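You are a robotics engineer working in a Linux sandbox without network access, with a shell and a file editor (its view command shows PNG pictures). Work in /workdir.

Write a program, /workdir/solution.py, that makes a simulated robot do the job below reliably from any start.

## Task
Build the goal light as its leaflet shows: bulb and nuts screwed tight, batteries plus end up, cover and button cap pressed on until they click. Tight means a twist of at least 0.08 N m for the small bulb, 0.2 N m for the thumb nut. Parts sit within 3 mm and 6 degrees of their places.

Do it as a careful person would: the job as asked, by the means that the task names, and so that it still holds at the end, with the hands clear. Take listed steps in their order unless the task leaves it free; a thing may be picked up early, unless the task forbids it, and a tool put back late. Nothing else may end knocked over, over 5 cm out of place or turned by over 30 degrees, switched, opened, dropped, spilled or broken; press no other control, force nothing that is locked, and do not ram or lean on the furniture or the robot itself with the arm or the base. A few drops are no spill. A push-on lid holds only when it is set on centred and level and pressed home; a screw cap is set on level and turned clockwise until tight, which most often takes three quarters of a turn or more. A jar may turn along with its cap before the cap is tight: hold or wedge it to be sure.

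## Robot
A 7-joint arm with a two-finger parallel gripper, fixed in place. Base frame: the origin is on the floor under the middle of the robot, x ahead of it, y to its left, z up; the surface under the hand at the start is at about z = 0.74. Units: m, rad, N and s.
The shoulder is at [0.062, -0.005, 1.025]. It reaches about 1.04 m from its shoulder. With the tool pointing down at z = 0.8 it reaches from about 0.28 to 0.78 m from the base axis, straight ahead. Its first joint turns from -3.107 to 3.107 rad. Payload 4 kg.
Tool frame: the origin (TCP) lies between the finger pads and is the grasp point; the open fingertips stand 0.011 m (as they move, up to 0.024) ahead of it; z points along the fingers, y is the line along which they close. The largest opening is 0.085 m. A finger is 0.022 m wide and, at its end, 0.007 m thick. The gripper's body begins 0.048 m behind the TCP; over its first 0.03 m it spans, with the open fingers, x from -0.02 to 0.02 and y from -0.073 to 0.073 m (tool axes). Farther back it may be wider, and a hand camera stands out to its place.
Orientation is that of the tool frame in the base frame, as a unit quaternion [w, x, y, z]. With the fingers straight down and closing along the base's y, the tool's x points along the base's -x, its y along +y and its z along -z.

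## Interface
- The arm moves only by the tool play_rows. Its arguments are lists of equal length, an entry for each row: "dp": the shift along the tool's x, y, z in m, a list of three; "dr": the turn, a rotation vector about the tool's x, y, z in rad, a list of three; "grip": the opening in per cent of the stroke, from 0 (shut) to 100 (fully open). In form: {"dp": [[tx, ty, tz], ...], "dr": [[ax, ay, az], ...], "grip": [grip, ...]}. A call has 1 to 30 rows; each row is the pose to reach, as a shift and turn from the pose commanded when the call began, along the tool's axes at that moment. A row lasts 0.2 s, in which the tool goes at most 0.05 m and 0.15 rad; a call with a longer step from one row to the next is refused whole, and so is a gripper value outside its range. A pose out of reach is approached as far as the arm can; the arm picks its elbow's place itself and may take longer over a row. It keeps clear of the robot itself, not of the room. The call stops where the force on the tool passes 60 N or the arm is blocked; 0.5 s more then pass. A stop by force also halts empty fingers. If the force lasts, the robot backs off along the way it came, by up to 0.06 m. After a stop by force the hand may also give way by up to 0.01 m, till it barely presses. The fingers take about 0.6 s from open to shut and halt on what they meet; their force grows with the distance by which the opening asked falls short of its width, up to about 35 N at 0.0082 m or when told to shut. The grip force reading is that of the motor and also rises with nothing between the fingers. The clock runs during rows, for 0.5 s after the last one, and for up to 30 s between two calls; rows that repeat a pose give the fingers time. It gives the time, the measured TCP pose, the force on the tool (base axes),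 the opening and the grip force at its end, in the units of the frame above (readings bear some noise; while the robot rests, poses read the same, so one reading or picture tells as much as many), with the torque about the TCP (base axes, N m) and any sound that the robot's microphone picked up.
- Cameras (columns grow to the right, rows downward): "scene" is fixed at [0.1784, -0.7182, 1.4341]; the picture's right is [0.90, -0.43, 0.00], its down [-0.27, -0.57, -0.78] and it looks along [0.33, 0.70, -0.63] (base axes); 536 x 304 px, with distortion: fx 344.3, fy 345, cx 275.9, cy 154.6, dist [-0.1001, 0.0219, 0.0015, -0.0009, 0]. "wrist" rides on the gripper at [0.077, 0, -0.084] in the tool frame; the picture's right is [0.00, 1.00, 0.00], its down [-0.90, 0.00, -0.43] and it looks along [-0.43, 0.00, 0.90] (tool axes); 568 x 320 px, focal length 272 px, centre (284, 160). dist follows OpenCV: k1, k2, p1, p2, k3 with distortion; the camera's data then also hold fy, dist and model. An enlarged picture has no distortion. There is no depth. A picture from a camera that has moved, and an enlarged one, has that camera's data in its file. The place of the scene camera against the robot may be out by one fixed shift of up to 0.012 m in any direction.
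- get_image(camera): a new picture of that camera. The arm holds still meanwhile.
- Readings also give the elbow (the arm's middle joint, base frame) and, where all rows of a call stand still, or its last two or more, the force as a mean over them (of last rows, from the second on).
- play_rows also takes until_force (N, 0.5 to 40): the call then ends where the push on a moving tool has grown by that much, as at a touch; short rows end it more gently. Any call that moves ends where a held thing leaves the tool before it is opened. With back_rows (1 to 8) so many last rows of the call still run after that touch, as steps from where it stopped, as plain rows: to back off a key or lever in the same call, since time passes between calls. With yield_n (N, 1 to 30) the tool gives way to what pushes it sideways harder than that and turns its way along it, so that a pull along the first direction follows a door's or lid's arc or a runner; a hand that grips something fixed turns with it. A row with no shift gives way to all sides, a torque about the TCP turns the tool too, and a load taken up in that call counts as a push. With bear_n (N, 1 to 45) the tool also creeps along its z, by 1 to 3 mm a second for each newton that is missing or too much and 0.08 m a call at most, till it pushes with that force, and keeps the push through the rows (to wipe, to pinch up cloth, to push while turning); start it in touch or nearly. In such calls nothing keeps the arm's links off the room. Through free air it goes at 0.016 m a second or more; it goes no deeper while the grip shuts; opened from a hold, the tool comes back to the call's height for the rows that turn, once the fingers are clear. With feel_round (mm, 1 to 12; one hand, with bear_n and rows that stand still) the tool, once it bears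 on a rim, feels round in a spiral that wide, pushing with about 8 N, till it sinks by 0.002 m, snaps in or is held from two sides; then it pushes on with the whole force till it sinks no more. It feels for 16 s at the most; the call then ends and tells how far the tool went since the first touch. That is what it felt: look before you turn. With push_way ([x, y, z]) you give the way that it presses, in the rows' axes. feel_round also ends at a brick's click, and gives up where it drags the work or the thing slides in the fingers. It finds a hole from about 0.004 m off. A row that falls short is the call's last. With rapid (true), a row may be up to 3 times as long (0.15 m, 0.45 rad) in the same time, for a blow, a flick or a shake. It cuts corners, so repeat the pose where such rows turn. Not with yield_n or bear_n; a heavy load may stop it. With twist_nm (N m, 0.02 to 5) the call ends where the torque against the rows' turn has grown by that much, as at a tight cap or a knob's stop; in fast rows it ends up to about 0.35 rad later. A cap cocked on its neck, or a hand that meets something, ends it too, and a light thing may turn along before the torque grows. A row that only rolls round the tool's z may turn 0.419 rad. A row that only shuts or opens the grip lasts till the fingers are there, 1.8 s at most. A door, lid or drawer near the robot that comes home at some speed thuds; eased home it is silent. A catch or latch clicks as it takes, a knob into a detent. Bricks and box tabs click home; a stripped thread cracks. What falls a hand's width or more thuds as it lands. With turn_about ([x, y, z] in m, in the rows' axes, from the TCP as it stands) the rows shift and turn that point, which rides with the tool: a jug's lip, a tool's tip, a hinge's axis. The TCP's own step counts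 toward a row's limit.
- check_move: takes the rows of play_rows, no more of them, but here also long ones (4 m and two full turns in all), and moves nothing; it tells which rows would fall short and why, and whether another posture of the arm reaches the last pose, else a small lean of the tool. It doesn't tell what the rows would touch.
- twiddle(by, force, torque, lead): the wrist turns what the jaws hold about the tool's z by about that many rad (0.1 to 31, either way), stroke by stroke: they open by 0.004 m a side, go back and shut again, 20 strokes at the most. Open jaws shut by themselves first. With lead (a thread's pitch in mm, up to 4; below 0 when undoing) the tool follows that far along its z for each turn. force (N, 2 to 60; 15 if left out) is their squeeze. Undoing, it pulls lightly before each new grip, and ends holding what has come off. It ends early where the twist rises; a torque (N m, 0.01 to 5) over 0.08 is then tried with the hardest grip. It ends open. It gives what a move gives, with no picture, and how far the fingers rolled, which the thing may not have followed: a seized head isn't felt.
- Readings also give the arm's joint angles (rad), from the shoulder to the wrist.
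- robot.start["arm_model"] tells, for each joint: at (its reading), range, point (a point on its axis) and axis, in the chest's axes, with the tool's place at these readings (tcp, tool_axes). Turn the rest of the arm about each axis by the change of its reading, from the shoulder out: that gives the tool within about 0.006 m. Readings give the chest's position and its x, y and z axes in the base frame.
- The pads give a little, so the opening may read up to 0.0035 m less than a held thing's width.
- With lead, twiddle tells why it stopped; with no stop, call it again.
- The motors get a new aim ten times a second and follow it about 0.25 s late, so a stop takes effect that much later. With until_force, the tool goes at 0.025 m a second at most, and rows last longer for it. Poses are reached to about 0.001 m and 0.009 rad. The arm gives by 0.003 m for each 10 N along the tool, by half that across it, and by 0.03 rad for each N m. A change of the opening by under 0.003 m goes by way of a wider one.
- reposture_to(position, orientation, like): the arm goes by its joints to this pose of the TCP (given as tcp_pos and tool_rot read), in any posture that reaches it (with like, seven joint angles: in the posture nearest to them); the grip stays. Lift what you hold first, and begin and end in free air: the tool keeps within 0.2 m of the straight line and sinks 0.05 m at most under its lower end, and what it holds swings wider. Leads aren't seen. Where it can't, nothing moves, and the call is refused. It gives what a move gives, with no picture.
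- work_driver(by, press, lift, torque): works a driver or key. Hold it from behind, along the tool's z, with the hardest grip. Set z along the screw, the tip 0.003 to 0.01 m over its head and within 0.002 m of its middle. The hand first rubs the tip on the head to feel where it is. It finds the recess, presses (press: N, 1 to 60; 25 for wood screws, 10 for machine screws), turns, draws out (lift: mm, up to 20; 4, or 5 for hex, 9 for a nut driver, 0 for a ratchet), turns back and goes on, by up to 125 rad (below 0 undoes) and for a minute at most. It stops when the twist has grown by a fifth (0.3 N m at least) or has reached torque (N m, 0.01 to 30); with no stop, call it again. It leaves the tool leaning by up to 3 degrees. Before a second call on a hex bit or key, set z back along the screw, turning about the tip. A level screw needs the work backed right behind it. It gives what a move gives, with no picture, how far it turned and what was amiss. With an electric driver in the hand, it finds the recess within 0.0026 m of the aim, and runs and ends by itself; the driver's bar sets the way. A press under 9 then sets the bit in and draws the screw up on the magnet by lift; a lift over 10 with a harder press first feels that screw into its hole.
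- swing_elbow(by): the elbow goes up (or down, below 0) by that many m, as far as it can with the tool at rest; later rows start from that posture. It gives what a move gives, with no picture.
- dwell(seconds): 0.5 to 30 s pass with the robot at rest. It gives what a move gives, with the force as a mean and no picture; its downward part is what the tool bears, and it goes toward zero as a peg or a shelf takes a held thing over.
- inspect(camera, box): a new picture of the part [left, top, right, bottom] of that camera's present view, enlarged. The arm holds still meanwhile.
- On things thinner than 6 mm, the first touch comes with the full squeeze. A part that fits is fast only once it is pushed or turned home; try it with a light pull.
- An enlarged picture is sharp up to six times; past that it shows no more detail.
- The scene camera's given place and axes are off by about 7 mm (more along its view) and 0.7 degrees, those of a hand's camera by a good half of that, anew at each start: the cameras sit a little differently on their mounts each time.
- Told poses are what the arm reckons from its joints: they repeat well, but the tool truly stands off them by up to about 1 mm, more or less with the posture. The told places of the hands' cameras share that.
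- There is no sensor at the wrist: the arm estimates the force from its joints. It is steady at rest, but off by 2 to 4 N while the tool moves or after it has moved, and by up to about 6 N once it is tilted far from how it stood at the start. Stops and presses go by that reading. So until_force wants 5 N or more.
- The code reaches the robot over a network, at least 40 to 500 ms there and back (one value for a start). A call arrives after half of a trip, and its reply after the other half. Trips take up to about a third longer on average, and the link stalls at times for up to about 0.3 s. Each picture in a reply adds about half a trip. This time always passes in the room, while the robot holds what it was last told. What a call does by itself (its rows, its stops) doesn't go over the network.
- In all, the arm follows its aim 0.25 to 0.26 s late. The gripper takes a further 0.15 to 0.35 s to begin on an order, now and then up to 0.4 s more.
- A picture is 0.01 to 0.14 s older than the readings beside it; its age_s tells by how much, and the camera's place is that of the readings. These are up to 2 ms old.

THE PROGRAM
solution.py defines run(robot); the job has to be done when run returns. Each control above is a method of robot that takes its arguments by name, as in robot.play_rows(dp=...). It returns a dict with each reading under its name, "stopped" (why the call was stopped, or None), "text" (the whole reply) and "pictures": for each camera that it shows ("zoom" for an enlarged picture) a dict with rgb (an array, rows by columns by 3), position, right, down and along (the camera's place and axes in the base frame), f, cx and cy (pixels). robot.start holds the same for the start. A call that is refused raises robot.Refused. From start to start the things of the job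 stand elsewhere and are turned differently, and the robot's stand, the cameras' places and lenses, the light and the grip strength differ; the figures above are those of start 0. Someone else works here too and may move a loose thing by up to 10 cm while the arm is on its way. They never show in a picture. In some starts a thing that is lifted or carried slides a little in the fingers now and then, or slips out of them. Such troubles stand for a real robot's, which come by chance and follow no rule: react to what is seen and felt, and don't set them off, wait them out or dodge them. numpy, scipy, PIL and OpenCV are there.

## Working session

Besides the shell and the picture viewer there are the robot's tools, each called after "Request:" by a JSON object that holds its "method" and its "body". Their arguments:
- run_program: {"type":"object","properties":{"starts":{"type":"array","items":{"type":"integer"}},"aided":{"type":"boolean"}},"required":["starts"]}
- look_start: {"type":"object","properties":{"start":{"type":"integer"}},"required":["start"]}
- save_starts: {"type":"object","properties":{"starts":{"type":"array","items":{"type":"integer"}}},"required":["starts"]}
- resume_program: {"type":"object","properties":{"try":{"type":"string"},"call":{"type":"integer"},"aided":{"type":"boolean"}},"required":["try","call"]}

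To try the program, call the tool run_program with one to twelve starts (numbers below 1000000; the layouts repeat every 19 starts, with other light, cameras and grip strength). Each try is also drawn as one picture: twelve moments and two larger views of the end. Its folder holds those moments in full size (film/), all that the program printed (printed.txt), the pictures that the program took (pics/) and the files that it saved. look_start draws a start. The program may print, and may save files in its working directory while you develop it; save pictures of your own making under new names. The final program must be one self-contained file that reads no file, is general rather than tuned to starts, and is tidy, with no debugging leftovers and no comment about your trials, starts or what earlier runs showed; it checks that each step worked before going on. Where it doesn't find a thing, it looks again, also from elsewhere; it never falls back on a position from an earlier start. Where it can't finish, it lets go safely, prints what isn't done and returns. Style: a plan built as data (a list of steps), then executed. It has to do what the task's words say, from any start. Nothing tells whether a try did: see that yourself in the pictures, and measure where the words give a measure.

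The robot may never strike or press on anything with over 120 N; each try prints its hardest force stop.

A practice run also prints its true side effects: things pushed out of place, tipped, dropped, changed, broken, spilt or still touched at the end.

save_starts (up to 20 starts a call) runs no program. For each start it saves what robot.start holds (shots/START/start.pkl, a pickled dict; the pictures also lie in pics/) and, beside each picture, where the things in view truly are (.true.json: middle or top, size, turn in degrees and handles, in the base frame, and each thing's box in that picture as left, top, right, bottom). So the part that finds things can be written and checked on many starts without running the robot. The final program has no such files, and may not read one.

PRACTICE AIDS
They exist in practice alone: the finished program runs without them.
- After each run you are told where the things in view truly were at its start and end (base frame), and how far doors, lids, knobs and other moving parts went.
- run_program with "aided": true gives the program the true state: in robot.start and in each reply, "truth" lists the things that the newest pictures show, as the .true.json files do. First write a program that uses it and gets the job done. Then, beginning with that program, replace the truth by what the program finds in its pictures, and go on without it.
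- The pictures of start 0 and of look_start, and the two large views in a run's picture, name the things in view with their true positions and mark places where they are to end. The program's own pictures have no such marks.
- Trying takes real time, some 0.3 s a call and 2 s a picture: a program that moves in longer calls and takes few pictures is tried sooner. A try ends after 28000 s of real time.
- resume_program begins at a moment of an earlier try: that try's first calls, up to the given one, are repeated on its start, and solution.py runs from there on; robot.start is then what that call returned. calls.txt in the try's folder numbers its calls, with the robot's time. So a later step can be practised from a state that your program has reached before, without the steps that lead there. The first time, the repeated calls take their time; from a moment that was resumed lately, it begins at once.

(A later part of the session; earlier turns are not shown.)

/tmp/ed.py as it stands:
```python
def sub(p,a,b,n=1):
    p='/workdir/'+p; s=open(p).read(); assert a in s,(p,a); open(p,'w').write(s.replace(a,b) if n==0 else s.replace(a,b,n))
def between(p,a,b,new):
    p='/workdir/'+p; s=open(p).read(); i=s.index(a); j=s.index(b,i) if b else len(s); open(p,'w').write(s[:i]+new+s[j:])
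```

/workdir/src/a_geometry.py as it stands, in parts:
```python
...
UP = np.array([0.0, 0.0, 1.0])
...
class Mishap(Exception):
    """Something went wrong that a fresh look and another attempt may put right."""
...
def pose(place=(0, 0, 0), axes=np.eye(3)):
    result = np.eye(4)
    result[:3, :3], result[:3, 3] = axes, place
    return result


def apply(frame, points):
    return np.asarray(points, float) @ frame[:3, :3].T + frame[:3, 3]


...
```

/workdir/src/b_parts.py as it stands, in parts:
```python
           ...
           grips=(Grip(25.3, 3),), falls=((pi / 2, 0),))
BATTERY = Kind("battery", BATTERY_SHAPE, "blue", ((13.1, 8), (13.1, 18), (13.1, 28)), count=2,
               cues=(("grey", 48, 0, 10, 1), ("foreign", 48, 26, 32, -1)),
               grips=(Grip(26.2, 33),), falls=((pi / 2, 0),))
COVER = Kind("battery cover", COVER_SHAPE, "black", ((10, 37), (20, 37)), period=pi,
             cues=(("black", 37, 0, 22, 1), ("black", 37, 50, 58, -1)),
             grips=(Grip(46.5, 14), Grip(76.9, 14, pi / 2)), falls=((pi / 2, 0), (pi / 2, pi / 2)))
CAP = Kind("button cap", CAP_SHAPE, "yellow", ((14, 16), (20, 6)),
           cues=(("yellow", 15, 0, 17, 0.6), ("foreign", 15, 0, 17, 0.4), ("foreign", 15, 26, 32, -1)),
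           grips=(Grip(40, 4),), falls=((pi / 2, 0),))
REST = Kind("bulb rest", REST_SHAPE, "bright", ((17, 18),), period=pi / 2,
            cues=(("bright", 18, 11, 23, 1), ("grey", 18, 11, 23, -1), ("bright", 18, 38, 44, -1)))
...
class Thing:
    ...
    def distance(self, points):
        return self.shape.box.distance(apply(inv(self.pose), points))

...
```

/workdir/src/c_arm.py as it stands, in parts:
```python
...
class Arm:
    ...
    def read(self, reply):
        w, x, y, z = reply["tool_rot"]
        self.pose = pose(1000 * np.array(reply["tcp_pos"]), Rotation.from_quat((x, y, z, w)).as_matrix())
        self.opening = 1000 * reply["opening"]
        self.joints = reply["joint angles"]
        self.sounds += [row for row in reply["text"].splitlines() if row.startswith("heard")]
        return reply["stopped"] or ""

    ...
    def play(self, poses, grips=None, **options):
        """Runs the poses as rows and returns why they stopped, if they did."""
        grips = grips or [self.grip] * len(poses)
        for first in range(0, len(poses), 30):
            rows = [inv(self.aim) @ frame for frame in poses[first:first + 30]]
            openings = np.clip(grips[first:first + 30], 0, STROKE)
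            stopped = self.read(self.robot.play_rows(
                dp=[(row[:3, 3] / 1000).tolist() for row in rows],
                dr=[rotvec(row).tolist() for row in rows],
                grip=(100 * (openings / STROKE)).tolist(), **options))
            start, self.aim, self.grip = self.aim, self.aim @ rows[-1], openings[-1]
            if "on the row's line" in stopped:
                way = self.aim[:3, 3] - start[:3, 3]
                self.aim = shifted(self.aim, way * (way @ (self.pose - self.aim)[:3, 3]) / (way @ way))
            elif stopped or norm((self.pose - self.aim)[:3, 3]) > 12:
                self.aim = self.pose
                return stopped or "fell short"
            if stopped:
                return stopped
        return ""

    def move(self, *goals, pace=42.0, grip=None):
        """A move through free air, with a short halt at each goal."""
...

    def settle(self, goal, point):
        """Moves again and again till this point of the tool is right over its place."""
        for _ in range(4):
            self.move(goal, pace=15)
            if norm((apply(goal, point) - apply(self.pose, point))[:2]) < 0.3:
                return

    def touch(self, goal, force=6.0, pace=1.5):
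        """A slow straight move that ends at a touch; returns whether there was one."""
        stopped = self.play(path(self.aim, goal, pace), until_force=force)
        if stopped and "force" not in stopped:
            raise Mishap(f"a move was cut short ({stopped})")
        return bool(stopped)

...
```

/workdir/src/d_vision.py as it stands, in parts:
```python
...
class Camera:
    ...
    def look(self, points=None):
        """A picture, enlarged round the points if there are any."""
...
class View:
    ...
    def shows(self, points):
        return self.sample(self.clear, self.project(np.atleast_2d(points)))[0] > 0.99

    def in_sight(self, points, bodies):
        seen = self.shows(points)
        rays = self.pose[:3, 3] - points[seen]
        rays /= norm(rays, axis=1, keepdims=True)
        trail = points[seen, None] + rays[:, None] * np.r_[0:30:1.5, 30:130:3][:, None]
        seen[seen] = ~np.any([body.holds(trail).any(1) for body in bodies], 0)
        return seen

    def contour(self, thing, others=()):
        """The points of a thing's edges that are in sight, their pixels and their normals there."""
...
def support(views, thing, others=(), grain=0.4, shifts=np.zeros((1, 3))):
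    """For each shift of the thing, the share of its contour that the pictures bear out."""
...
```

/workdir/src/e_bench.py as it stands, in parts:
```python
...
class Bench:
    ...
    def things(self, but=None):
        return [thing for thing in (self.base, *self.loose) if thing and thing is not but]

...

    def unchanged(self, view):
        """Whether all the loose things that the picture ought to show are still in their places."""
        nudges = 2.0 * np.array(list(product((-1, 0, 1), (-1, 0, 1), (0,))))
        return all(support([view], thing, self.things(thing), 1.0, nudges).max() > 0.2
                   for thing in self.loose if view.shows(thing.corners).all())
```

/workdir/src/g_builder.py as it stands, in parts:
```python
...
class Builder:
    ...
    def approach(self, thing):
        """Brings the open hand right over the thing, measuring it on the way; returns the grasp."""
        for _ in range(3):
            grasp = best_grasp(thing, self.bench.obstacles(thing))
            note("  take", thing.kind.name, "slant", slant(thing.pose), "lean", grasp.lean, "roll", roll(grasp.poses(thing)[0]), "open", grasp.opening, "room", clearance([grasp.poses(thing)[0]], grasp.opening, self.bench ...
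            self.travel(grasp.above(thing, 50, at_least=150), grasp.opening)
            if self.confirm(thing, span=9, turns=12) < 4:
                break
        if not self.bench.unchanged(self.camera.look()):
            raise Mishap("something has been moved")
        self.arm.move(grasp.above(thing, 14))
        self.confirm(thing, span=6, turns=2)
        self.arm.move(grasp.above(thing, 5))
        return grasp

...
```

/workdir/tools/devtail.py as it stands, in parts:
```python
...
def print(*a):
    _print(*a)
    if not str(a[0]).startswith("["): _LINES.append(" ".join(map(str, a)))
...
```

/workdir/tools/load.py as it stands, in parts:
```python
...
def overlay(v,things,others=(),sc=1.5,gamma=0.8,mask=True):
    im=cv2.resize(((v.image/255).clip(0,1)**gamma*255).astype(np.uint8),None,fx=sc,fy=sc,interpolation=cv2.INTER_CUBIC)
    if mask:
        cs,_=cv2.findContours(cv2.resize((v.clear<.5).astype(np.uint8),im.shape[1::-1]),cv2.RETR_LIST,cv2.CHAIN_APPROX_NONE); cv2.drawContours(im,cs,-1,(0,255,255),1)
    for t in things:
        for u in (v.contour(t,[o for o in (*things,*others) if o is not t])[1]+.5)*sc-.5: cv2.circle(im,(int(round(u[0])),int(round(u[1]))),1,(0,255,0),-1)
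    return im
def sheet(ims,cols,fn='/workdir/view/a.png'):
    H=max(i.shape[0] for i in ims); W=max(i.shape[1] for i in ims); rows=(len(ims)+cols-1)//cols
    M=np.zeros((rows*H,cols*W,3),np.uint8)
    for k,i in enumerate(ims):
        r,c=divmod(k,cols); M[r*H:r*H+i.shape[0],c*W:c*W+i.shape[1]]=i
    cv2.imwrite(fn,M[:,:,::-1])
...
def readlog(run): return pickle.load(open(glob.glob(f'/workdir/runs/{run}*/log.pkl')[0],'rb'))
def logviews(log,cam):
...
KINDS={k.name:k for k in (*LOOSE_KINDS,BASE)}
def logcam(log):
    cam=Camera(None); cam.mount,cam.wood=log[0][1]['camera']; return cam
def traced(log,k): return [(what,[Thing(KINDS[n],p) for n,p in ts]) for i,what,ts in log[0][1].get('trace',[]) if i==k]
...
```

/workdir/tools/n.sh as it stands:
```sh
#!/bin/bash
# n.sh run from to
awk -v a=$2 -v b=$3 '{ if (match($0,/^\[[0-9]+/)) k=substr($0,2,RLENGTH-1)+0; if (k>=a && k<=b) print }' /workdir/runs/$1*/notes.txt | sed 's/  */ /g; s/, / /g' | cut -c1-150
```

```bash
cd /workdir; tools/n.sh 021_start4 55 92 | grep -v twiddle; echo ...; tools/n.sh 021_start4 255 385 | grep -v "twiddle"
```

```text
[64 170s] base 0.83 [-0.19 -0.24] 0.61
[64 170s] seat 0.59 [-0.1 -0.0 0.6 0.3 0.5 0.0] | 0.59 [-0.1 -0.0 0.6 0.3 0.6 0.0] 0.8399999737739563
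[64 170s] == set the reflector
[64 170s] take reflector slant 0.0 lean 0 roll 2.64 open 65 room 40.0 direct
[67 176s] confirm reflector [416.47 76.69] 0.75 1.4
[70 179s] confirm reflector [420.95 82.68] -0.0 9.98
[70 179s] !!!!
While trying to set the reflector: no reflector is where one was expected.
[70 179s] == set the reflector
[73 186s] elbow -1.27 -0.92 [-0.15 -0.05 0.02]
[85 205s] found n cap:1.48 lens:1.45 rest:1.44 b nut:1.38 b nut:1.37 cover:1.35 ttery:1.31 ector:1.26 ttery:1.20 guard:1.18
[85 205s] take reflector slant 0.0 lean 0 roll 2.48 open 65 room 40.0 direct
[88 221s] confirm reflector [407.87 155.64] 0.78 2.0
[91 224s] confirm reflector [407.41 155.48] 0.77 0.62
...
[265 730s] base 0.68 [-0.91 -0.16] -1.78
[265 730s] seat 0.79 [-0.1 0.0 -0.5 0.7 0.4 -0.0] | 0.79 [-0.5 0.4 0.1 1.6 1.4 0.0] 0.550000011920929
[265 730s] == put in the first battery
[265 730s] take battery slant 0.0 lean 0 roll -1.87 open 44.2 room 18.53 direct
[268 735s] confirm battery [696.58 -144.54] 0.64 2.02
[269 735s] !!!!
While trying to put in the first battery: something has been moved.
[269 735s] == put in the first battery
[283 758s] found n cap:1.52 cover:1.35 rest:1.34 ttery:1.25 ttery:1.22
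[283 758s] take battery slant 0.0 lean 0 roll -2.0 open 44.2 room 20.24 direct
[286 773s] confirm battery [696.59 -144.6] 0.63 1.97
[289 775s] confirm battery [697.01 -144.16] 0.65 0.6
[292 780s] closed 25.7 [-0.51 -0.14 0.49]
[293 780s] load 0.57 [-0.3 0.1 0.0 -0.0] | 0.58 [-0.4 0.0 0.3 0.1] 25.7 
[296 785s] base 0.71 [-1.32 -0.74] 0.38
[296 785s] load 0.5 [0.1 -0.1 -0.2 0.1] | 0.5 [0.4 -0.1 -0.6 0.0] 25.7 
[301 791s] base 0.8 [0.12 0.28] 0.85
[301 791s] load 0.59 [0.1 -0.0 -0.0 0.1] | 0.59 [0.3 0.0 -0.3 0.2] 25.7 
[306 802s] down False 29.85 [0.06 -0.12] []
[309 804s] base 0.81 [-0.27 -0.23] -0.35
[309 804s] seat 0.68 [-0.3 -0.0 -0.9 0.1 1.1 0.0] | 0.68 [-1.0 -0.1 -0.4 -0.1 1.9 0.0] 0.0
[309 804s] !!!!
While trying to put in the first battery: the battery does not sit in its place.
[309 804s] == put in the first battery
[312 811s] elbow 0.84 0.54 [-0.18 -0.77 0.16]
[324 828s] found n cap:1.49 rest:1.45 cover:1.36 ttery:1.10 ttery:0.95L
[327 843s] base 0.82 [-1.05 0.13] -0.85
[327 843s] seat 0.65 [-0.3 -0.1 -0.7 0.1 0.9 0.0] | 0.65 [-0.7 -0.1 0.0 -0.1 1.0 0.0] 0.0
[327 843s] take battery slant 0.0 lean 0 roll 0.05 open 44.2 room 37.12 direct
[329 847s] elbow 0.76 0.22 [-0.27 -0.55 0.46]
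[331 851s] confirm battery [663.92 -194.95] 0.72 1.63
[334 853s] confirm battery [663.85 -195.2] 0.71 0.25
[337 858s] closed 26.0 [-0.25 -0.3 -0.31]
[338 858s] load 0.61 [-0.1 -0.1 0.0 0.2] | 0.63 [-0.2 -0.1 0.3 0.4] 26.0 
[341 864s] base 0.72 [-0.1 0.13] -0.18
[341 864s] load 0.46 [0.0 -0.0 -0.1 0.0] | 0.46 [0.2 -0.0 -0.4 -0.0] 26.0 
[343 868s] !!!!
While trying to put in the first battery: a move was cut short (fell short).
[343 868s] == put in the first battery
[345 870s] !!!!
While trying to put in the first battery: a move was cut short (fell short).
[345 870s] == put in the first battery
[350 882s] put down [648.61 -210.08 737.75] 0.0 737.75
[363 902s] found n cap:1.51 rest:1.45 cover:1.35 ttery:1.18 ttery:0.88L
[366 915s] base 0.79 [-0.63 0.14] -2.3
[366 915s] seat 0.69 [-0.3 -0.3 0.4 0.1 0.2 0.0] | 0.69 [-0.6 -0.4 0.7 -0.1 0.5 0.0] 0.7099999785423279
[368 917s] base 0.78 [-0.07 0.08] -1.8
[368 917s] seat 0.68 [-0.2 -0.2 0.1 0.3 0.3 0.0] | 0.68 [-0.6 -0.3 0.6 0.0 0.6 0.0] 0.7099999785423279
[368 917s] == put in the second battery
[368 917s] take battery slant 0.0 lean 0 roll -0.05 open 44.2 room 36.68 direct
[371 922s] confirm battery [647.89 -209.84] 0.71 1.44
[374 925s] confirm battery [647.78 -209.82] 0.7 0.11
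[377 929s] closed 26.0 [0.12 -0.38 0.19]
[378 929s] load 0.66 [0.1 -0.0 -0.0 0.3] | 0.66 [0.1 -0.0 0.1 0.6] 26.0 
[381 935s] base 0.82 [-0.08 0.29] 0.92
[381 935s] load 0.55 [0.1 -0.0 -0.1 0.1] | 0.55 [0.3 -0.0 -0.3 0.3] 26.0 
[383 937s] base 0.8 [0.14 -0.46] -2.22
[383 937s] load 0.61 [0.1 0.0 -0.0 0.1] | 0.61 [0.2 0.0 -0.3 0.1] 26.0 
[385 944s] down False 29.93 [0.15 0.23] []
```

```bash
cd /workdir; cat > /tmp/a.py <<'EOF'
from load import *
log=readlog('021_start4')
for i in range(341,351):
    n,kw,o=log[i]
    if 'tcp_pos' in o: print(i,n,len(kw.get('dp',[])),np.round(np.array(kw['dp'][-1])*1e3,1) if 'dp' in kw else '',np.round(np.array(o['tcp_pos'])*1e3,1),np.round(o['force'],1),o['stopped'],round(o['t'],1))
cam=logcam(log); V=logviews(log,cam)
loose=[ts for i,w,ts in log[0][1]['trace'] if w=='found' and i<269][-1]
T=[Thing(KINDS[n],p) for n,p in loose]
keep=[t for t in T if t.kind in (BATTERY,COVER,CAP,REST)]
v=V[269]
nudges = 2.0 * np.array(list(product((-1, 0, 1), (-1, 0, 1), (0,))))
for t in keep: print(t.kind.name,t.pose[:2,3],v.shows(t.corners).all(),support([v],t,[o for o in keep if o is not t],1.0,nudges).max(), len(v.contour(t,[o for o in keep if o is not t])[0]))
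sheet([overlay(v,keep,sc=1.2),overlay(V[309],[t for w,ts in traced(log,309) for t in ts[:1]],sc=1.2)],2)
EOF
tools/py /tmp/a.py; tools/n.sh 021_start8 185 216 | grep -v twiddle;  tools/n.sh 021_start8 278 305
```

```text
342 play_rows 3 [-0.3  0.  18.9] [600.4 -91.7 874.2] [-2.7 -0.1 17.1] None 866.0
343 play_rows 4 [ 0.  0. -0.] [600.6 -91.7 873.7] [-2.4  0.2 16.6] None 867.5
344 play_rows 3 [  0.   -0.1 -16.3] [599.4 -91.  878.8] [-0.5  0.2 -1. ] None 868.9
345 play_rows 4 [ 0.  0. -0.] [599.4 -90.9 878.8] [-0.7 -0.1 -1. ] None 870.4
346 play_rows 2 [ -0.    0.  -11.2] [599.  -90.5 890.3] [-0.7 -0.3 -1.2] None 871.6
347 play_rows 2 [0. 0. 0.] [598.9 -90.6 890.2] [-0.8 -0.3 -1.4] None 873.2
348 play_rows 13 [119.6 -48.4  73.7] [ 647.9 -210.7  816.6] [-0.2  1.5  0.3] None 876.5
349 play_rows 16 [-0.1 -0.3 30.1] [ 648.5 -210.1  794.1] [-0.5  0.7  1.4] stopped in row 15: the force on the tool changed by as much as was asked; the commanded pose now lies on the row's line, as far along as the tool got 880.3
350 play_rows 1 [0. 0. 0.] [ 648.3 -210.1  794.2] [-0.7  0.3  0.5] None 881.6
button cap [ 454.32 -252.54] False 0.0 0
bulb rest [536.26 185.7 ] True 0.07079689008149569 98
battery cover [ 603.74 -329.09] False 0.0 0
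battery [ 698.54 -145.07] True 0.5687999228525892 135
battery [ 665.54 -194.99] True 0.6865527381276466 129
[187 462s] confirm thumb nut [474.49 -34.24] 0.71 0.89
[190 464s] confirm thumb nut [474.5 -34.2] 0.74 0.04
[193 468s] closed 25.9 [0.3 0.1 0.09]
[194 468s] load 0.64 [-0.6 0.0 -0.0 0.2] | 0.65 [-2.4 0.1 1.9 -2.1] 25.9 
[195 471s] !!!!
While trying to screw on the second nut: a move was cut short (stopped in row 5: the held thing left the tool; the commanded pose is now the measured 
[195 471s] == screw on the second nut
[209 490s] found n cap:1.44 rest:1.42 cover:1.35 b nut:1.31 ttery:1.16 ttery:1.16
[209 490s] take thumb nut slant 0.0 lean 0 roll -0.03 open 43.3 room 21.44 direct
[212 502s] confirm thumb nut [471.3 -42.35] 0.73 0.31
[215 505s] confirm thumb nut [470.72 -42.45] 0.71 0.59
[279 719s] base 0.72 [-0.07 0.22] -8.92
[279 719s] seat 0.68 [-0.2 -0.3 0.8 0.5 -0.0 0.0] | 0.69 [-0.5 -0.5 1.0 0.1 0.3 -0.0] 0.6800000071525574
[279 719s] == put in the second battery
[279 719s] take battery slant 0.0 lean 0 roll -2.71 open 44.2 room 16.98 direct
[282 725s] confirm battery [621.34 -356.15] 0.72 0.25
[285 728s] confirm battery [617.6 -361.73] -0.01 6.71
[285 728s] !!!!
While trying to put in the second battery: no battery is where one was expected.
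[285 728s] == put in the second battery
[299 751s] found n cap:1.51 rest:1.45 cover:1.36 ttery:1.11
[299 751s] take battery slant 0.0 lean 0.2 roll 0.26 open 44.2 room 11.25 
[302 769s] confirm battery [632.99 -438.15] 0.75 0.59
[305 771s] confirm battery [632.67 -438.3] 0.69 0.35
```

View /workdir/view/a.png

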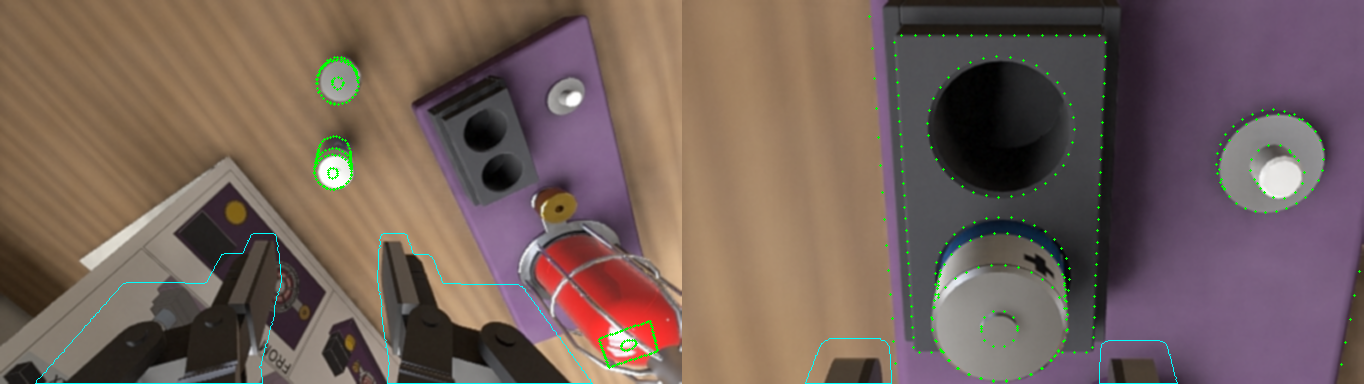

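```bash
cd /workdir; cat > /tmp/e.py <<'EOF'
from ed import *
G='src/g_builder.py'; A='src/c_arm.py'
sub('src/b_parts.py','((13.1, 8), (13.1, 18), (13.1, 28))','((13.1, 8), (13.1, 20), (13.1, 31.5))')
between('src/e_bench.py','    def unchanged(',None,'''    def unchanged(self, view, near):
        """Whether the loose things near this point that the picture shows are still in their places."""
        nudges = 2.0 * np.array(list(product((-1, 0, 1), (-1, 0, 1), (0,))))
        return all(support([view], thing, self.things(thing), 1.0, nudges).max() > 0.2
                   for thing in self.loose if thing.distance(near) < 130
                   and view.in_sight(thing.corners + 3 * UP, self.things(thing)).all())
''')
sub(G,'self.bench.unchanged(self.camera.look())','self.bench.unchanged(self.camera.look(), thing.middle)')
sub(A,'''        self.joints = reply["joint angles"]
''','''        self.joints, self.force = reply["joint angles"], norm(reply["force"])
''')
sub(A,'''            elif stopped or norm((self.pose - self.aim)[:3, 3]) > 12:
                self.aim = self.pose
                return stopped or "fell short"
            if stopped:
''','''            elif stopped:
                self.aim = self.pose
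            if stopped:
''')
sub(A,'''            self.aim = self.pose
            raise Mishap(f"a move was cut short ({stopped or 'fell short'})")''','''            if self.force < 8:
                self.aim = self.pose
            raise Mishap(f"a move was cut short ({stopped or 'fell short'})")''')
between(A,'    def settle(','    def touch(','''    def settle(self, goal, point):
        """Feels its way to the goal, and corrects till this point of the tool is right over its place."""
        if self.touch(goal, force=10, pace=5):
            raise Mishap("something is in the way")
        for _ in range(4):
            self.move(goal, pace=15)
            if norm((apply(goal, point) - apply(self.pose, point))[:2]) < 0.3:
                return

''')
EOF
tools/py /tmp/e.py; python3 tools/build.py; sed -n '/def play/,/def set_grip/p' src/c_arm.py
```

```text
1556 lines
    def play(self, poses, grips=None, **options):
        """Runs the poses as rows and returns why they stopped, if they did."""
        grips = grips or [self.grip] * len(poses)
        for first in range(0, len(poses), 30):
            rows = [inv(self.aim) @ frame for frame in poses[first:first + 30]]
            openings = np.clip(grips[first:first + 30], 0, STROKE)
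            stopped = self.read(self.robot.play_rows(
                dp=[(row[:3, 3] / 1000).tolist() for row in rows],
                dr=[rotvec(row).tolist() for row in rows],
                grip=(100 * (openings / STROKE)).tolist(), **options))
            start, self.aim, self.grip = self.aim, self.aim @ rows[-1], openings[-1]
            if "on the row's line" in stopped:
                way = self.aim[:3, 3] - start[:3, 3]
                self.aim = shifted(self.aim, way * (way @ (self.pose - self.aim)[:3, 3]) / (way @ way))
            elif stopped:
                self.aim = self.pose
            if stopped:
                return stopped
        return ""

    def move(self, *goals, pace=42.0, grip=None):
        """A move through free air, with a short halt at each goal."""
        poses = [self.aim]
        for goal in goals:
            poses += path(poses[-1], goal, pace) + [goal]
        stopped = self.play(poses[1:], None if grip is None else [grip] * (len(poses) - 1))
        if not stopped and norm((self.pose - self.aim)[:3, 3]) > 2.5:
            stopped = self.play([self.aim] * 4)
        error = inv(self.aim) @ self.pose
        if stopped or norm(error[:3, 3]) > 4:
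            if self.force < 8:
                self.aim = self.pose
            raise Mishap(f"a move was cut short ({stopped or 'fell short'})")
        self.aim = self.aim @ pose(0.4 * error[:3, 3], turn(*0.4 * rotvec(error)))

    def settle(self, goal, point):
        """Feels its way to the goal, and corrects till this point of the tool is right over its place."""
        if self.touch(goal, force=10, pace=5):
            raise Mishap("something is in the way")
        for _ in range(4):
            self.move(goal, pace=15)
            if norm((apply(goal, point) - apply(self.pose, point))[:2]) < 0.3:
                return

    def touch(self, goal, force=6.0, pace=1.5):
        """A slow straight move that ends at a touch; returns whether there was one."""
        stopped = self.play(path(self.aim, goal, pace), until_force=force)
        if stopped and "force" not in stopped:
            raise Mishap(f"a move was cut short ({stopped})")
        return bool(stopped)
```

Request:
{"method": "run_program", "body": {"starts": [9,10,11,12,13,14,15,16]}}

```text
start 9: the program ran to its end; ended at 792 s after 363 calls; force stops 0; side effects: none; picture: runs/022_start9/film.png
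truly, at the start (base frame, m): lamp reflector middle [0.397, 0.161, 0.768], turned -159.0 degrees; red lens middle [0.786, 0.27, 0.786], turned -137.0 degrees; wire guard middle [0.54, 0.301, 0.798], turned 1.0 degrees; blue battery middle [0.4, 0.001, 0.765], turned -62.0 degrees; blue battery middle [0.618, -0.264, 0.765], turned 2.0 degrees; small bulb middle [0.671, 0.007, 0.764], turned -91.0 degrees; thumb nut middle [0.57, -0.257, 0.747], turned 58.0 degrees; thumb nut middle [0.496, -0.222, 0.747], turned 154.0 degrees; battery cover middle [0.783, -0.364, 0.758], turned 67.0 degrees; yellow button cap middle [0.444, -0.353, 0.749], turned -59.0 degrees; neck spring middle [0.55, -0.535, 0.855], turned to 0.0 degrees (shut 0.0, open 10.0); tiny puck middle [0.535, -0.46, 0.745], turned -90.0 degrees; goal light base middle [0.57, -0.013, 0.769], turned -90.0 degrees; goalie body middle [0.544, -0.535, 0.786], turned -90.0 degrees
truly, at the end (base frame, m): red lens middle [0.566, 0.035, 0.814], turned -118.0 degrees; wire guard middle [0.566, 0.036, 0.826], turned -90.0 degrees; thumb nut middle [0.566, -0.034, 0.779], turned -19.0 degrees; thumb nut middle [0.567, 0.106, 0.779], turned -77.0 degrees; battery cover middle [0.596, -0.107, 0.807], turned 90.0 degrees; yellow button cap middle [0.534, -0.106, 0.781], turned -12.0 degrees; goal light base middle [0.566, -0.012, 0.769], turned -90.0 degrees; bulb rest middle [0.535, 0.185, 0.749], turned -90.0 degrees; goal light leaflet middle [0.826, -0.012, 0.873], turned -94.0 degrees
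truly, parts that move: neck spring turns from 0 (shut) to 10 (open) degrees: 0 at the start, 0 to 0 on the way, 0 at the end
cpu 36 sim 792 calls 364

start 10: the program ran to its end; ended at 893 s after 354 calls; force stops 0; side effects: none; picture: runs/022_start10/film.png
truly, at the start (base frame, m): lamp reflector middle [0.458, 0.221, 0.768], turned 154.0 degrees; red lens middle [0.695, 0.373, 0.786], turned -67.0 degrees; wire guard middle [0.494, 0.438, 0.798], turned 14.0 degrees; blue battery middle [0.437, 0.084, 0.765], turned -4.0 degrees; blue battery middle [0.681, -0.07, 0.765], turned -95.0 degrees; small bulb middle [0.582, 0.547, 0.764], turned -56.0 degrees; thumb nut middle [0.684, 0.101, 0.747], turned 174.0 degrees; thumb nut middle [0.453, -0.049, 0.747], turned 0.0 degrees; battery cover middle [0.553, -0.19, 0.758], turned -43.0 degrees; yellow button cap middle [0.397, -0.2, 0.749], turned 87.0 degrees; neck spring middle [0.55, -0.385, 0.855], turned to 0.0 degrees (shut 0.0, open 10.0); tiny puck middle [0.535, -0.31, 0.745], turned -90.0 degrees; goalie body middle [0.544, -0.385, 0.786], turned -90.0 degrees; goal light base middle [0.57, 0.137, 0.769], turned -90.0 degrees; bobblehead plinth middle [0.555, -0.5, 0.752], turned -90.0 degrees
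truly, at the end (base frame, m): red lens middle [0.57, 0.185, 0.814], turned -105.0 degrees; wire guard middle [0.57, 0.185, 0.826], turned -91.0 degrees; thumb nut middle [0.571, 0.255, 0.779], turned -165.0 degrees; thumb nut middle [0.569, 0.115, 0.779], turned -78.0 degrees; battery cover middle [0.598, 0.043, 0.807], turned -91.0 degrees; yellow button cap middle [0.536, 0.044, 0.781], turned 117.0 degrees; goal light base middle [0.57, 0.138, 0.769], turned -91.0 degrees; bulb rest middle [0.535, 0.335, 0.749], turned -90.0 degrees; goal light leaflet middle [0.863, 0.117, 0.873], turned -90.0 degrees
truly, parts that move: neck spring turns from 0 (shut) to 10 (open) degrees: 0 at the start, 0 to 0 on the way, 0 at the end
cpu 44 sim 893 calls 355

start 11: the program ran to its end; ended at 1016 s after 441 calls; force stops 0; side effects: none; picture: runs/022_start11/film.png
truly, at the start (base frame, m): lamp reflector middle [0.562, 0.29, 0.768], turned 69.0 degrees; red lens middle [0.621, 0.45, 0.786], turned 152.0 degrees; wire guard middle [0.433, 0.444, 0.798], turned -84.0 degrees; blue battery middle [0.682, -0.186, 0.765], turned 163.0 degrees; blue battery middle [0.707, -0.256, 0.765], turned -78.0 degrees; small bulb middle [0.628, 0.057, 0.764], turned 169.0 degrees; thumb nut middle [0.35, -0.291, 0.747], turned 64.0 degrees; thumb nut middle [0.632, -0.098, 0.747], turned -155.0 degrees; battery cover middle [0.539, -0.183, 0.758], turned 175.0 degrees; yellow button cap middle [0.365, -0.056, 0.749], turned 135.0 degrees; goalie body middle [0.494, -0.435, 0.786], turned -90.0 degrees; tiny puck middle [0.485, -0.36, 0.745], turned -90.0 degrees; bobblehead plinth middle [0.505, -0.55, 0.752], turned -90.0 degrees
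truly, at the end (base frame, m): red lens middle [0.518, 0.134, 0.814], turned 5.0 degrees; wire guard middle [0.518, 0.134, 0.826], turned -89.0 degrees; thumb nut middle [0.518, 0.064, 0.779], turned 27.0 degrees; thumb nut middle [0.518, 0.204, 0.779], turned -50.0 degrees; battery cover middle [0.548, -0.008, 0.807], turned 90.0 degrees; yellow button cap middle [0.486, -0.008, 0.781], turned 143.0 degrees; goal light base middle [0.518, 0.087, 0.769], turned -90.0 degrees; goal light leaflet middle [0.811, 0.102, 0.873], turned -81.0 degrees; bulb rest middle [0.485, 0.285, 0.749], turned -90.0 degrees
truly, parts that move: neck spring turns from 0 (shut) to 10 (open) degrees: 0 at the start, 0 to 0 on the way, 0 at the end
[102 227s] !!!!
While trying to set the lens: no lens is where one was expected.
[145 305s] !!!!
While trying to set the lens: the lens is not in the fingers as it should be.
[153 324s] !!!!
While trying to set the lens: a move was cut short (fell short).
cpu 60 sim 1016 calls 442

start 12: the program ran to its end; ended at 933 s after 374 calls; force stops 0; side effects: none; picture: runs/022_start12/film.png
truly, at the start (base frame, m): lamp reflector middle [0.403, 0.26, 0.768], turned 91.0 degrees; red lens middle [0.7, 0.206, 0.786], turned -177.0 degrees; wire guard middle [0.593, 0.587, 0.798], turned -32.0 degrees; blue battery middle [0.432, -0.221, 0.765], turned -11.0 degrees; blue battery middle [0.546, -0.134, 0.765], turned 40.0 degrees; small bulb middle [0.536, 0.464, 0.764], turned 155.0 degrees; thumb nut middle [0.473, 0.188, 0.747], turned 28.0 degrees; thumb nut middle [0.334, -0.064, 0.747], turned -74.0 degrees; battery cover middle [0.618, -0.103, 0.758], turned 82.0 degrees; yellow button cap middle [0.429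, 0.072, 0.749], turned -160.0 degrees; neck spring middle [0.55, -0.385, 0.855], turned to 0.0 degrees (shut 0.0, open 10.0); tiny puck middle [0.535, -0.31, 0.745], turned -90.0 degrees; goalie body middle [0.544, -0.385, 0.786], turned -90.0 degrees; bobblehead plinth middle [0.555, -0.5, 0.752], turned -90.0 degrees; goal light base middle [0.57, 0.137, 0.769], turned -90.0 degrees
truly, at the end (base frame, m): red lens middle [0.569, 0.185, 0.814], turned 40.0 degrees; wire guard middle [0.57, 0.185, 0.826], turned -90.0 degrees; thumb nut middle [0.569, 0.255, 0.779], turned -39.0 degrees; thumb nut middle [0.569, 0.115, 0.779], turned -133.0 degrees; battery cover middle [0.599, 0.043, 0.807], turned 90.0 degrees; yellow button cap middle [0.537, 0.044, 0.781], turned -168.0 degrees; goal light base middle [0.569, 0.138, 0.769], turned -90.0 degrees; goal light leaflet middle [0.861, 0.094, 0.873], turned -95.0 degrees; bulb rest middle [0.535, 0.335, 0.749], turned -90.0 degrees
truly, parts that move: neck spring turns from 0 (shut) to 10 (open) degrees: 0 at the start, 0 to 0 on the way, 0 at the end
cpu 40 sim 933 calls 375

start 13: the program ran to its end; ended at 1206 s after 570 calls; force stops 0; side effects: none; picture: runs/022_start13/film.png
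truly, at the start (base frame, m): lamp reflector middle [0.345, 0.228, 0.768], turned 10.0 degrees; red lens middle [0.758, 0.533, 0.786], turned -158.0 degrees; wire guard middle [0.481, 0.536, 0.798], turned 157.0 degrees; blue battery middle [0.73, -0.111, 0.765], turned 13.0 degrees; blue battery middle [0.724, 0.101, 0.765], turned -42.0 degrees; small bulb middle [0.75, 0.295, 0.764], turned -18.0 degrees; thumb nut middle [0.504, 0.125, 0.747], turned -129.0 degrees; thumb nut middle [0.523, -0.004, 0.747], turned -175.0 degrees; battery cover middle [0.66, -0.283, 0.758], turned -114.0 degrees; yellow button cap middle [0.578, -0.161, 0.749], turned 44.0 degrees; bulb rest middle [0.585, 0.335, 0.749], turned -90.0 degrees
truly, at the end (base frame, m): red lens middle [0.617, 0.185, 0.814], turned 168.0 degrees; wire guard middle [0.617, 0.184, 0.826], turned 90.0 degrees; thumb nut middle [0.618, 0.255, 0.779], turned -28.0 degrees; thumb nut middle [0.617, 0.115, 0.779], turned 99.0 degrees; battery cover middle [0.647, 0.043, 0.807], turned 90.0 degrees; yellow button cap middle [0.585, 0.043, 0.781], turned 59.0 degrees; goal light base middle [0.617, 0.138, 0.769], turned -90.0 degrees; bulb rest middle [0.585, 0.335, 0.749], turned -90.0 degrees
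truly, parts that move: neck spring turns from 0 (shut) to 10 (open) degrees: 0 at the start, 0 to 0 on the way, 0 at the end
[222 415s] !!!!
While trying to set the guard: the guard is not in the fingers as it should be.
[317 566s] !!!!
While trying to set the guard: the guard does not go in.
cpu 76 sim 1206 calls 571

start 14: the program ran to its end; ended at 978 s after 475 calls; force stops 0; side effects: none; picture: runs/022_start14/film.png
truly, at the start (base frame, m): lamp reflector middle [0.498, 0.191, 0.768], turned 139.0 degrees; red lens middle [0.777, 0.363, 0.786], turned 90.0 degrees; wire guard middle [0.747, 0.489, 0.798], turned -3.0 degrees; blue battery middle [0.714, -0.161, 0.765], turned 64.0 degrees; blue battery middle [0.536, -0.163, 0.765], turned 162.0 degrees; small bulb middle [0.732, 0.152, 0.764], turned 12.0 degrees; thumb nut middle [0.697, -0.297, 0.747], turned 149.0 degrees; thumb nut middle [0.448, 0.097, 0.747], turned 121.0 degrees; battery cover middle [0.401, -0.199, 0.758], turned 159.0 degrees; yellow button cap middle [0.724, -0.033, 0.749], turned 146.0 degrees; neck spring middle [0.6, -0.485, 0.855], turned to 0.0 degrees (shut 0.0, open 10.0); tiny puck middle [0.585, -0.41, 0.745], turned -90.0 degrees; goalie body middle [0.594, -0.485, 0.786], turned -90.0 degrees; goal light base middle [0.62, 0.037, 0.769], turned -90.0 degrees
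truly, at the end (base frame, m): red lens middle [0.621, 0.085, 0.814], turned 59.0 degrees; wire guard middle [0.621, 0.085, 0.826], turned -91.0 degrees; thumb nut middle [0.62, 0.015, 0.779], turned 86.0 degrees; thumb nut middle [0.622, 0.155, 0.779], turned -162.0 degrees; battery cover middle [0.65, -0.057, 0.807], turned 90.0 degrees; yellow button cap middle [0.588, -0.056, 0.781], turned -63.0 degrees; goal light base middle [0.621, 0.038, 0.769], turned -90.0 degrees; bulb rest middle [0.585, 0.235, 0.749], turned -90.0 degrees; goal light leaflet middle [0.888, -0.014, 0.873], turned -88.0 degrees
truly, parts that move: neck spring turns from 0 (shut) to 10 (open) degrees: 0 at the start, 0 to 0 on the way, 0 at the end
[276 683s] !!!!
While trying to put in the first battery: a move was cut short (stopped in row 7: the held thing left the tool; the commanded pose is now the measured one).
[347 786s] !!!!
While trying to put in the second battery: a move was cut short (stopped in row 1: the held thing left the tool; the commanded pose is now the measured one).
cpu 63 sim 978 calls 476

start 15: the program ran to its end; ended at 1187 s after 491 calls; force stops 0; side effects: none; picture: runs/022_start15/film.png
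truly, at the start (base frame, m): lamp reflector middle [0.737, 0.191, 0.768], turned -1.0 degrees; red lens middle [0.402, 0.207, 0.786], turned 110.0 degrees; wire guard middle [0.675, 0.328, 0.798], turned 28.0 degrees; blue battery middle [0.703, -0.283, 0.765], turned 169.0 degrees; blue battery middle [0.734, -0.115, 0.765], turned 135.0 degrees; small bulb middle [0.729, -0.011, 0.764], turned -124.0 degrees; thumb nut middle [0.705, -0.231, 0.747], turned -155.0 degrees; thumb nut middle [0.61, -0.318, 0.747], turned -110.0 degrees; battery cover middle [0.524, -0.221, 0.758], turned 126.0 degrees; yellow button cap middle [0.758, -0.362, 0.749], turned -138.0 degrees; goal light base middle [0.62, -0.013, 0.769], turned -90.0 degrees; bulb rest middle [0.585, 0.185, 0.749], turned -90.0 degrees
truly, at the end (base frame, m): red lens middle [0.618, 0.034, 0.814], turned 79.0 degrees; wire guard middle [0.618, 0.035, 0.826], turned -91.0 degrees; thumb nut middle [0.618, 0.104, 0.779], turned -6.0 degrees; thumb nut middle [0.617, -0.035, 0.779], turned -168.0 degrees; battery cover middle [0.646, -0.108, 0.807], turned 89.0 degrees; yellow button cap middle [0.584, -0.107, 0.781], turned -101.0 degrees; goal light base middle [0.617, -0.013, 0.769], turned -91.0 degrees; bulb rest middle [0.585, 0.185, 0.749], turned -90.0 degrees
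truly, parts that move: neck spring turns from 0 (shut) to 10 (open) degrees: 0 at the start, 0 to 0 on the way, 0 at the end
[165 346s] !!!!
While trying to screw on the first nut: a move was cut short (stopped in row 8: the held thing left the tool; the commanded pose is now the measured one).
[309 849s] !!!!
While trying to put in the second battery: a move was cut short (stopped in row 5: the held thing left the tool; the commanded pose is now the measured one).
[335 901s] !!!!
While trying to put in the second battery: a move was cut short (stopped in row 5: the held thing left the tool; the commanded pose is now the measured one).
[377 992s] !!!!
While trying to put in the second battery: a move was cut short (stopped in row 11: the held thing left the tool; the commanded pose is now the measured one).
cpu 77 sim 1187 calls 492

start 16: the program ran to its end; ended at 840 s after 385 calls; force stops 0; side effects: none; picture: runs/022_start16/film.png
truly, at the start (base frame, m): lamp reflector middle [0.407, -0.058, 0.768], turned 179.0 degrees; red lens middle [0.657, 0.205, 0.786], turned -130.0 degrees; wire guard middle [0.445, 0.35, 0.798], turned 4.0 degrees; blue battery middle [0.799, -0.231, 0.765], turned -62.0 degrees; blue battery middle [0.515, -0.252, 0.765], turned 113.0 degrees; small bulb middle [0.459, 0.024, 0.764], turned -33.0 degrees; thumb nut middle [0.717, -0.341, 0.747], turned 163.0 degrees; thumb nut middle [0.684, -0.138, 0.747], turned -30.0 degrees; battery cover middle [0.711, -0.213, 0.758], turned 95.0 degrees; yellow button cap middle [0.434, -0.358, 0.749], turned -110.0 degrees; goal light base middle [0.57, -0.013, 0.769], turned -90.0 degrees; bulb rest middle [0.535, 0.185, 0.749], turned -90.0 degrees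; goal light leaflet middle [0.859, 0.069, 0.873], turned -97.0 degrees
truly, at the end (base frame, m): red lens middle [0.57, 0.035, 0.814], turned -131.0 degrees; wire guard middle [0.57, 0.035, 0.826], turned -90.0 degrees; thumb nut middle [0.569, -0.035, 0.779], turned 118.0 degrees; thumb nut middle [0.57, 0.105, 0.779], turned 124.0 degrees; battery cover middle [0.599, -0.107, 0.807], turned 90.0 degrees; yellow button cap middle [0.537, -0.107, 0.781], turned -65.0 degrees; goal light base middle [0.569, -0.013, 0.769], turned -90.0 degrees; bulb rest middle [0.535, 0.185, 0.749], turned -90.0 degrees; goal light leaflet middle [0.859, 0.069, 0.873], turned -97.0 degrees
[126 238s] !!!!
While trying to set the guard: no guard is where one was expected.
cpu 46 sim 840 calls 386
```

```bash
cd /workdir; tools/n.sh 022_start11 95 200; echo; tools/n.sh 022_start13 180 365 | cut -c1-130
```

```text
[96 218s] down False 28.23 [-0.51 0.43] []
[99 221s] base 0.72 [-0.35 -0.01] 7.69
[99 221s] seat 0.77 [-0.3 0.1 0.5 0.6 -0.1 1.0] | 0.77 [-0.3 0.1 0.6 0.5 -0.1 1.1] 0.5600000023841858
[99 221s] == set the lens
[99 221s] take lens slant 1.57 lean 1.7 roll 1.1 open 76 room 40.0 
[102 227s] confirm lens [630.54 419.52] 0.31 7.46
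[102 227s] !!!!
While trying to set the lens: no lens is where one was expected.
[102 227s] == set the lens
[105 233s] elbow -0.62 -0.44 [-0.33 -0.33 -0.0]
[117 251s] found n cap:1.51 lens:1.45 cover:1.38 rest:1.36 b nut:1.33 b nut:1.31 ttery:1.22 guard:1.15 ttery:1.15
[117 251s] take lens slant 0.0 lean 0.1 roll -0.02 open 76 room 40.0 
[120 266s] confirm lens [620.75 450.75] 0.85 1.64
[123 269s] confirm lens [620.87 450.06] 0.83 0.7
[126 275s] closed 58.0 [-0.47 -0.26 -0.24]
[127 275s] load 0.79 [-0.2 0.0 -0.0 -0.1] | 0.79 [0.3 0.1 -1.4 0.6] 58.0 
[131 285s] put down [558.04 401.99 740.02] 0.0 739.97
[131 285s] take lens slant 0.0 lean 0 roll -0.02 open 76 room 30.23 direct
[134 289s] confirm lens [558.27 402.24] 0.85 0.33
[137 291s] confirm lens [557.87 402.19] 0.84 0.4
[140 298s] closed 57.3 [-0.07 -0.19 -0.3]
[141 298s] load 0.82 [0.1 -0.2 -0.0 -0.0] | 0.82 [0.5 -0.3 -1.0 0.3] 57.3 
[145 305s] base 0.48 [0.63 -0.36] 10.22
[145 305s] load 0.05 [0.1 -0.3 5.5 0.1] | 0.26 [18.2 -0.4 -3.7 32.3] 56.7 SWUNG
[145 305s] !!!!
While trying to set the lens: the lens is not in the fingers as it should be.
[145 305s] == set the lens
[151 318s] put down [591.59 313.84 728.84] 0.01 728.62
[153 324s] !!!!
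While trying to set the lens: a move was cut short (fell short).
[153 324s] == set the lens
[167 342s] found rest:1.48 n cap:1.47 cover:1.38 b nut:1.33 b nut:1.33 ttery:1.16 ttery:1.14 guard:1.14 lens:1.28L
[167 342s] take lens slant 1.57 lean -0.8 roll -0.23 open 76 room 29.51 
[170 357s] confirm lens [646.19 336.39] 0.67 8.62
[170 357s] take lens slant 1.57 lean -0.8 roll -0.15 open 76 room 29.75 
[173 360s] confirm lens [646.4 336.96] 0.74 1.04
[176 363s] confirm lens [646.72 337.46] 0.71 0.83
[179 369s] closed 57.3 [0.19 -0.23 -0.35]
[180 369s] load 0.76 [0.3 0.0 0.1 -0.2] | 0.8 [-0.2 0.2 1.3 -1.4] 57.3 
[184 382s] put down [612.55 312.63 742.45] 0.0 742.33
[184 382s] take lens slant 0.0 lean 0 roll 0.0 open 76 room 30.86 direct
[186 389s] elbow -1.32 -0.15 [-0.19 0.12 -0.06]
[188 394s] confirm lens [610.86 312.47] 0.82 1.7
[191 396s] confirm lens [611.11 312.35] 0.83 0.27
[194 402s] closed 57.7 [0.19 0.15 0.1]
[195 402s] load 0.8 [-0.3 -0.2 -0.0 -0.0] | 0.8 [-0.1 -0.2 -0.6 0.5] 57.7 
[198 407s] base 0.74 [-0.28 -0.64] 6.74
[198 407s] load 0.84 [0.1 0.0 -0.6 0.1] | 0.84 [0.2 0.0 -0.4 1.5] 57.7 

[183 360s] down True 37.66 [1.12 -0.58] []
[184 362s] down True 37.66 [1.32 -0.68] []
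[186 364s] base 0.78 [-0.12 0.11] 0.94
[186 364s] load 0.42 [-0.6 0.1 -0.5 -0.8] | 0.41 [-0.9 0.1 -0.3 -1.1] 24.1 
[192 374s] down True 38.22 [-0.71 0.21] []
[193 375s] down True 38.22 [-0.05 0.21] []
[195 377s] base 0.68 [-0.02 0.23] 1.03
[195 377s] load 0.21 [0.0 -0.2 0.2 0.1] | 0.41 [-2.8 -0.3 1.8 -1.7] 24.1 SWUNG
[201 387s] down True 36.12 [0.75 -1.87] []
[202 389s] down True 36.12 [0.55 -1.97] []
[204 390s] base 0.73 [0.01 -0.21] 2.52
[204 390s] load 0.38 [-0.6 0.0 -5.0 -0.7] | 0.41 [-1.4 0.2 -1.8 -2.2] 24.1 
[210 399s] down True 41.06 [0.31 1.25] []
[211 401s] down True 41.17 [-0.19 1.09] []
[213 402s] base 0.75 [0.3 -0.31] 2.52
[213 402s] load 0.31 [-0.6 0.3 -1.1 -0.8] | 0.44 [-10.8 0.5 3.8 -10.8] 24.1 
[219 412s] down True 42.19 [2.7 0.86] []
[220 413s] down True 42.29 [2.7 0.76] []
[222 415s] base 0.76 [0.16 0.27] 2.06
[222 415s] load 0.25 [-0.2 0.1 0.6 -0.3] | 0.38 [-2.7 -0.1 6.9 -1.8] 24.1 
[222 415s] !!!!
While trying to set the guard: the guard is not in the fingers as it should be.
[222 415s] == set the guard
[227 427s] put down [413.45 240.01 744.7] 0.0 744.54
[240 446s] found n cap:1.45 rest:1.45 b nut:1.36 b nut:1.34 cover:1.32 ttery:1.20 ttery:1.18 guard:1.12
[240 446s] take guard slant 0.0 lean 0 roll 0.09 open 42 room 40.0 direct
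[243 457s] confirm guard [412.55 238.8] 0.69 0.76
[246 460s] confirm guard [412.68 238.71] 0.68 0.18
[249 465s] closed 24.1 [0.12 0.39 0.29]
[250 465s] load 0.68 [0.7 -0.1 0.0 0.2] | 0.67 [0.5 -0.1 0.5 0.6] 24.1 
[253 471s] base 0.63 [0.17 -0.1] 2.75
[253 471s] load 0.23 [-0.0 -0.3 2.6 0.0] | 0.41 [3.3 -0.1 2.0 1.2] 24.1 SWUNG
[259 481s] base 0.76 [-0.49 0.18] 3.23
[259 481s] load 0.31 [-0.2 0.1 0.0 -0.1] | 0.32 [-0.3 0.1 0.1 -2.0] 24.1 
[265 491s] down True 37.73 [0.67 -0.76] []
[266 493s] down True 37.73 [0.97 -0.51] []
[268 494s] base 0.74 [0.22 -0.18] 3.96
[268 494s] load 0.35 [-0.3 0.2 -1.3 -0.3] | 0.4 [-0.3 0.2 -1.0 2.1] 24.1 
[274 504s] down True 39.13 [0.29 0.89] []
[275 506s] down True 39.13 [0.69 0.49] []
[277 507s] base 0.73 [-0.05 -0.06] 2.17
[277 507s] load 0.35 [-0.8 -0.0 -2.3 -0.9] | 0.4 [-1.4 0.1 0.6 1.2] 24.1 
[280 512s] down True 41.29 [1.84 0.16] []
[282 513s] base 0.77 [0.25 -0.15] -0.69
[282 513s] load 0.4 [-0.7 0.1 -0.0 -0.8] | 0.42 [-1.0 0.1 2.6 1.4] 24.1 
[285 519s] down True 41.22 [-0.27 -0.53] []
[286 521s] down True 41.12 [-0.27 -0.08] []
[288 522s] base 0.74 [-0.31 0.11] 0.69
[288 522s] load 0.36 [-0.7 -0.2 -0.3 -0.9] | 0.43 [-1.6 0.0 2.6 1.1] 24.1 
[294 531s] down True 41.57 [0.94 -1.12] []
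[295 533s] down True 41.56 [0.84 -0.77] []
[297 534s] base 0.71 [0.51 0.11] 1.34
[297 534s] load 0.23 [-0.1 -0.3 -0.1 -0.1] | 0.4 [-2.6 0.2 3.3 0.6] 24.1 SWUNG
[300 541s] down True 38.42 [0.97 2.11] []
[301 542s] down True 38.42 [1.03 2.01] []
[303 544s] base 0.78 [-0.22 -0.01] 1.41
[303 544s] load 0.41 [-0.6 0.2 -0.4 -0.7] | 0.41 [-1.5 0.0 0.9 -0.8] 24.1 
[306 550s] down True 38.38 [2.84 0.19] []
[307 552s] down True 38.68 [3.28 -0.11] []
[309 553s] base 0.72 [0.09 0.16] 1.41
[309 553s] load 0.24 [-0.0 0.0 0.1 -0.0] | 0.42 [-2.6 -0.0 0.9 -1.9] 24.1 SWUNG
[315 563s] down True 37.77 [-1.58 0.1] []
[316 564s] down True 37.77 [-1.88 0.0] []
[317 566s] !!!!
While trying to set the guard: the guard does not go in.
[317 566s] == set the guard
[322 577s] put down [414.3 240.53 739.37] 0.0 739.25
[328 587s] elbow 0.69 0.69 [0.07 0.1 -0.32]
[333 594s] elbow 0.65 0.48 [0.57 -0.3 0.52]
[337 599s] found n cap:1.50 rest:1.44 cover:1.38 b nut:1.34 b nut:1.33 guard:1.11 ttery:1.09 ttery:1.04
[337 599s] take guard slant 0.0 lean 0 roll 0.28 open 42 room 40.0 direct
[340 611s] confirm guard [413.94 240.21] 0.69 1.08
[343 613s] confirm guard [414.05 239.91] 0.69 0.44
[346 618s] closed 24.1 [-0.35 0.19 -0.01]
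[347 618s] load 0.69 [0.3 -0.4 0.0 0.2] | 0.68 [0.0 -0.3 0.7 0.6] 24.1 
[350 624s] base 0.63 [-0.52 0.35] 3.46
[350 624s] load 0.63 [0.0 0.0 -0.1 0.1] | 0.63 [0.0 0.0 -0.1 0.1] 24.1 
[353 631s] base 0.78 [0.26 -0.62] 1.79
[353 631s] load 0.68 [0.0 0.1 0.1 0.0] | 0.68 [0.0 0.0 0.2 0.4] 24.1 
[359 641s] down False 27.95 [-0.05 -0.51] []
[362 644s] base 0.72 [-0.0 0.1] 2.78
[362 644s] seat 0.67 [-0.7 0.1 -0.2 -0.3 0.1 0.1] | 0.67 [-0.7 0.1 -0.2 0.5 0.1 0.1] 0.8999999761581421
[362 644s] == screw on the first nut
[362 644s] take thumb nut slant 0.0 lean 0 roll -0.4 open 43.3 room 21.09 direct
[365 649s] confirm thumb nut [503.98 125.18] 0.73 0.74
```

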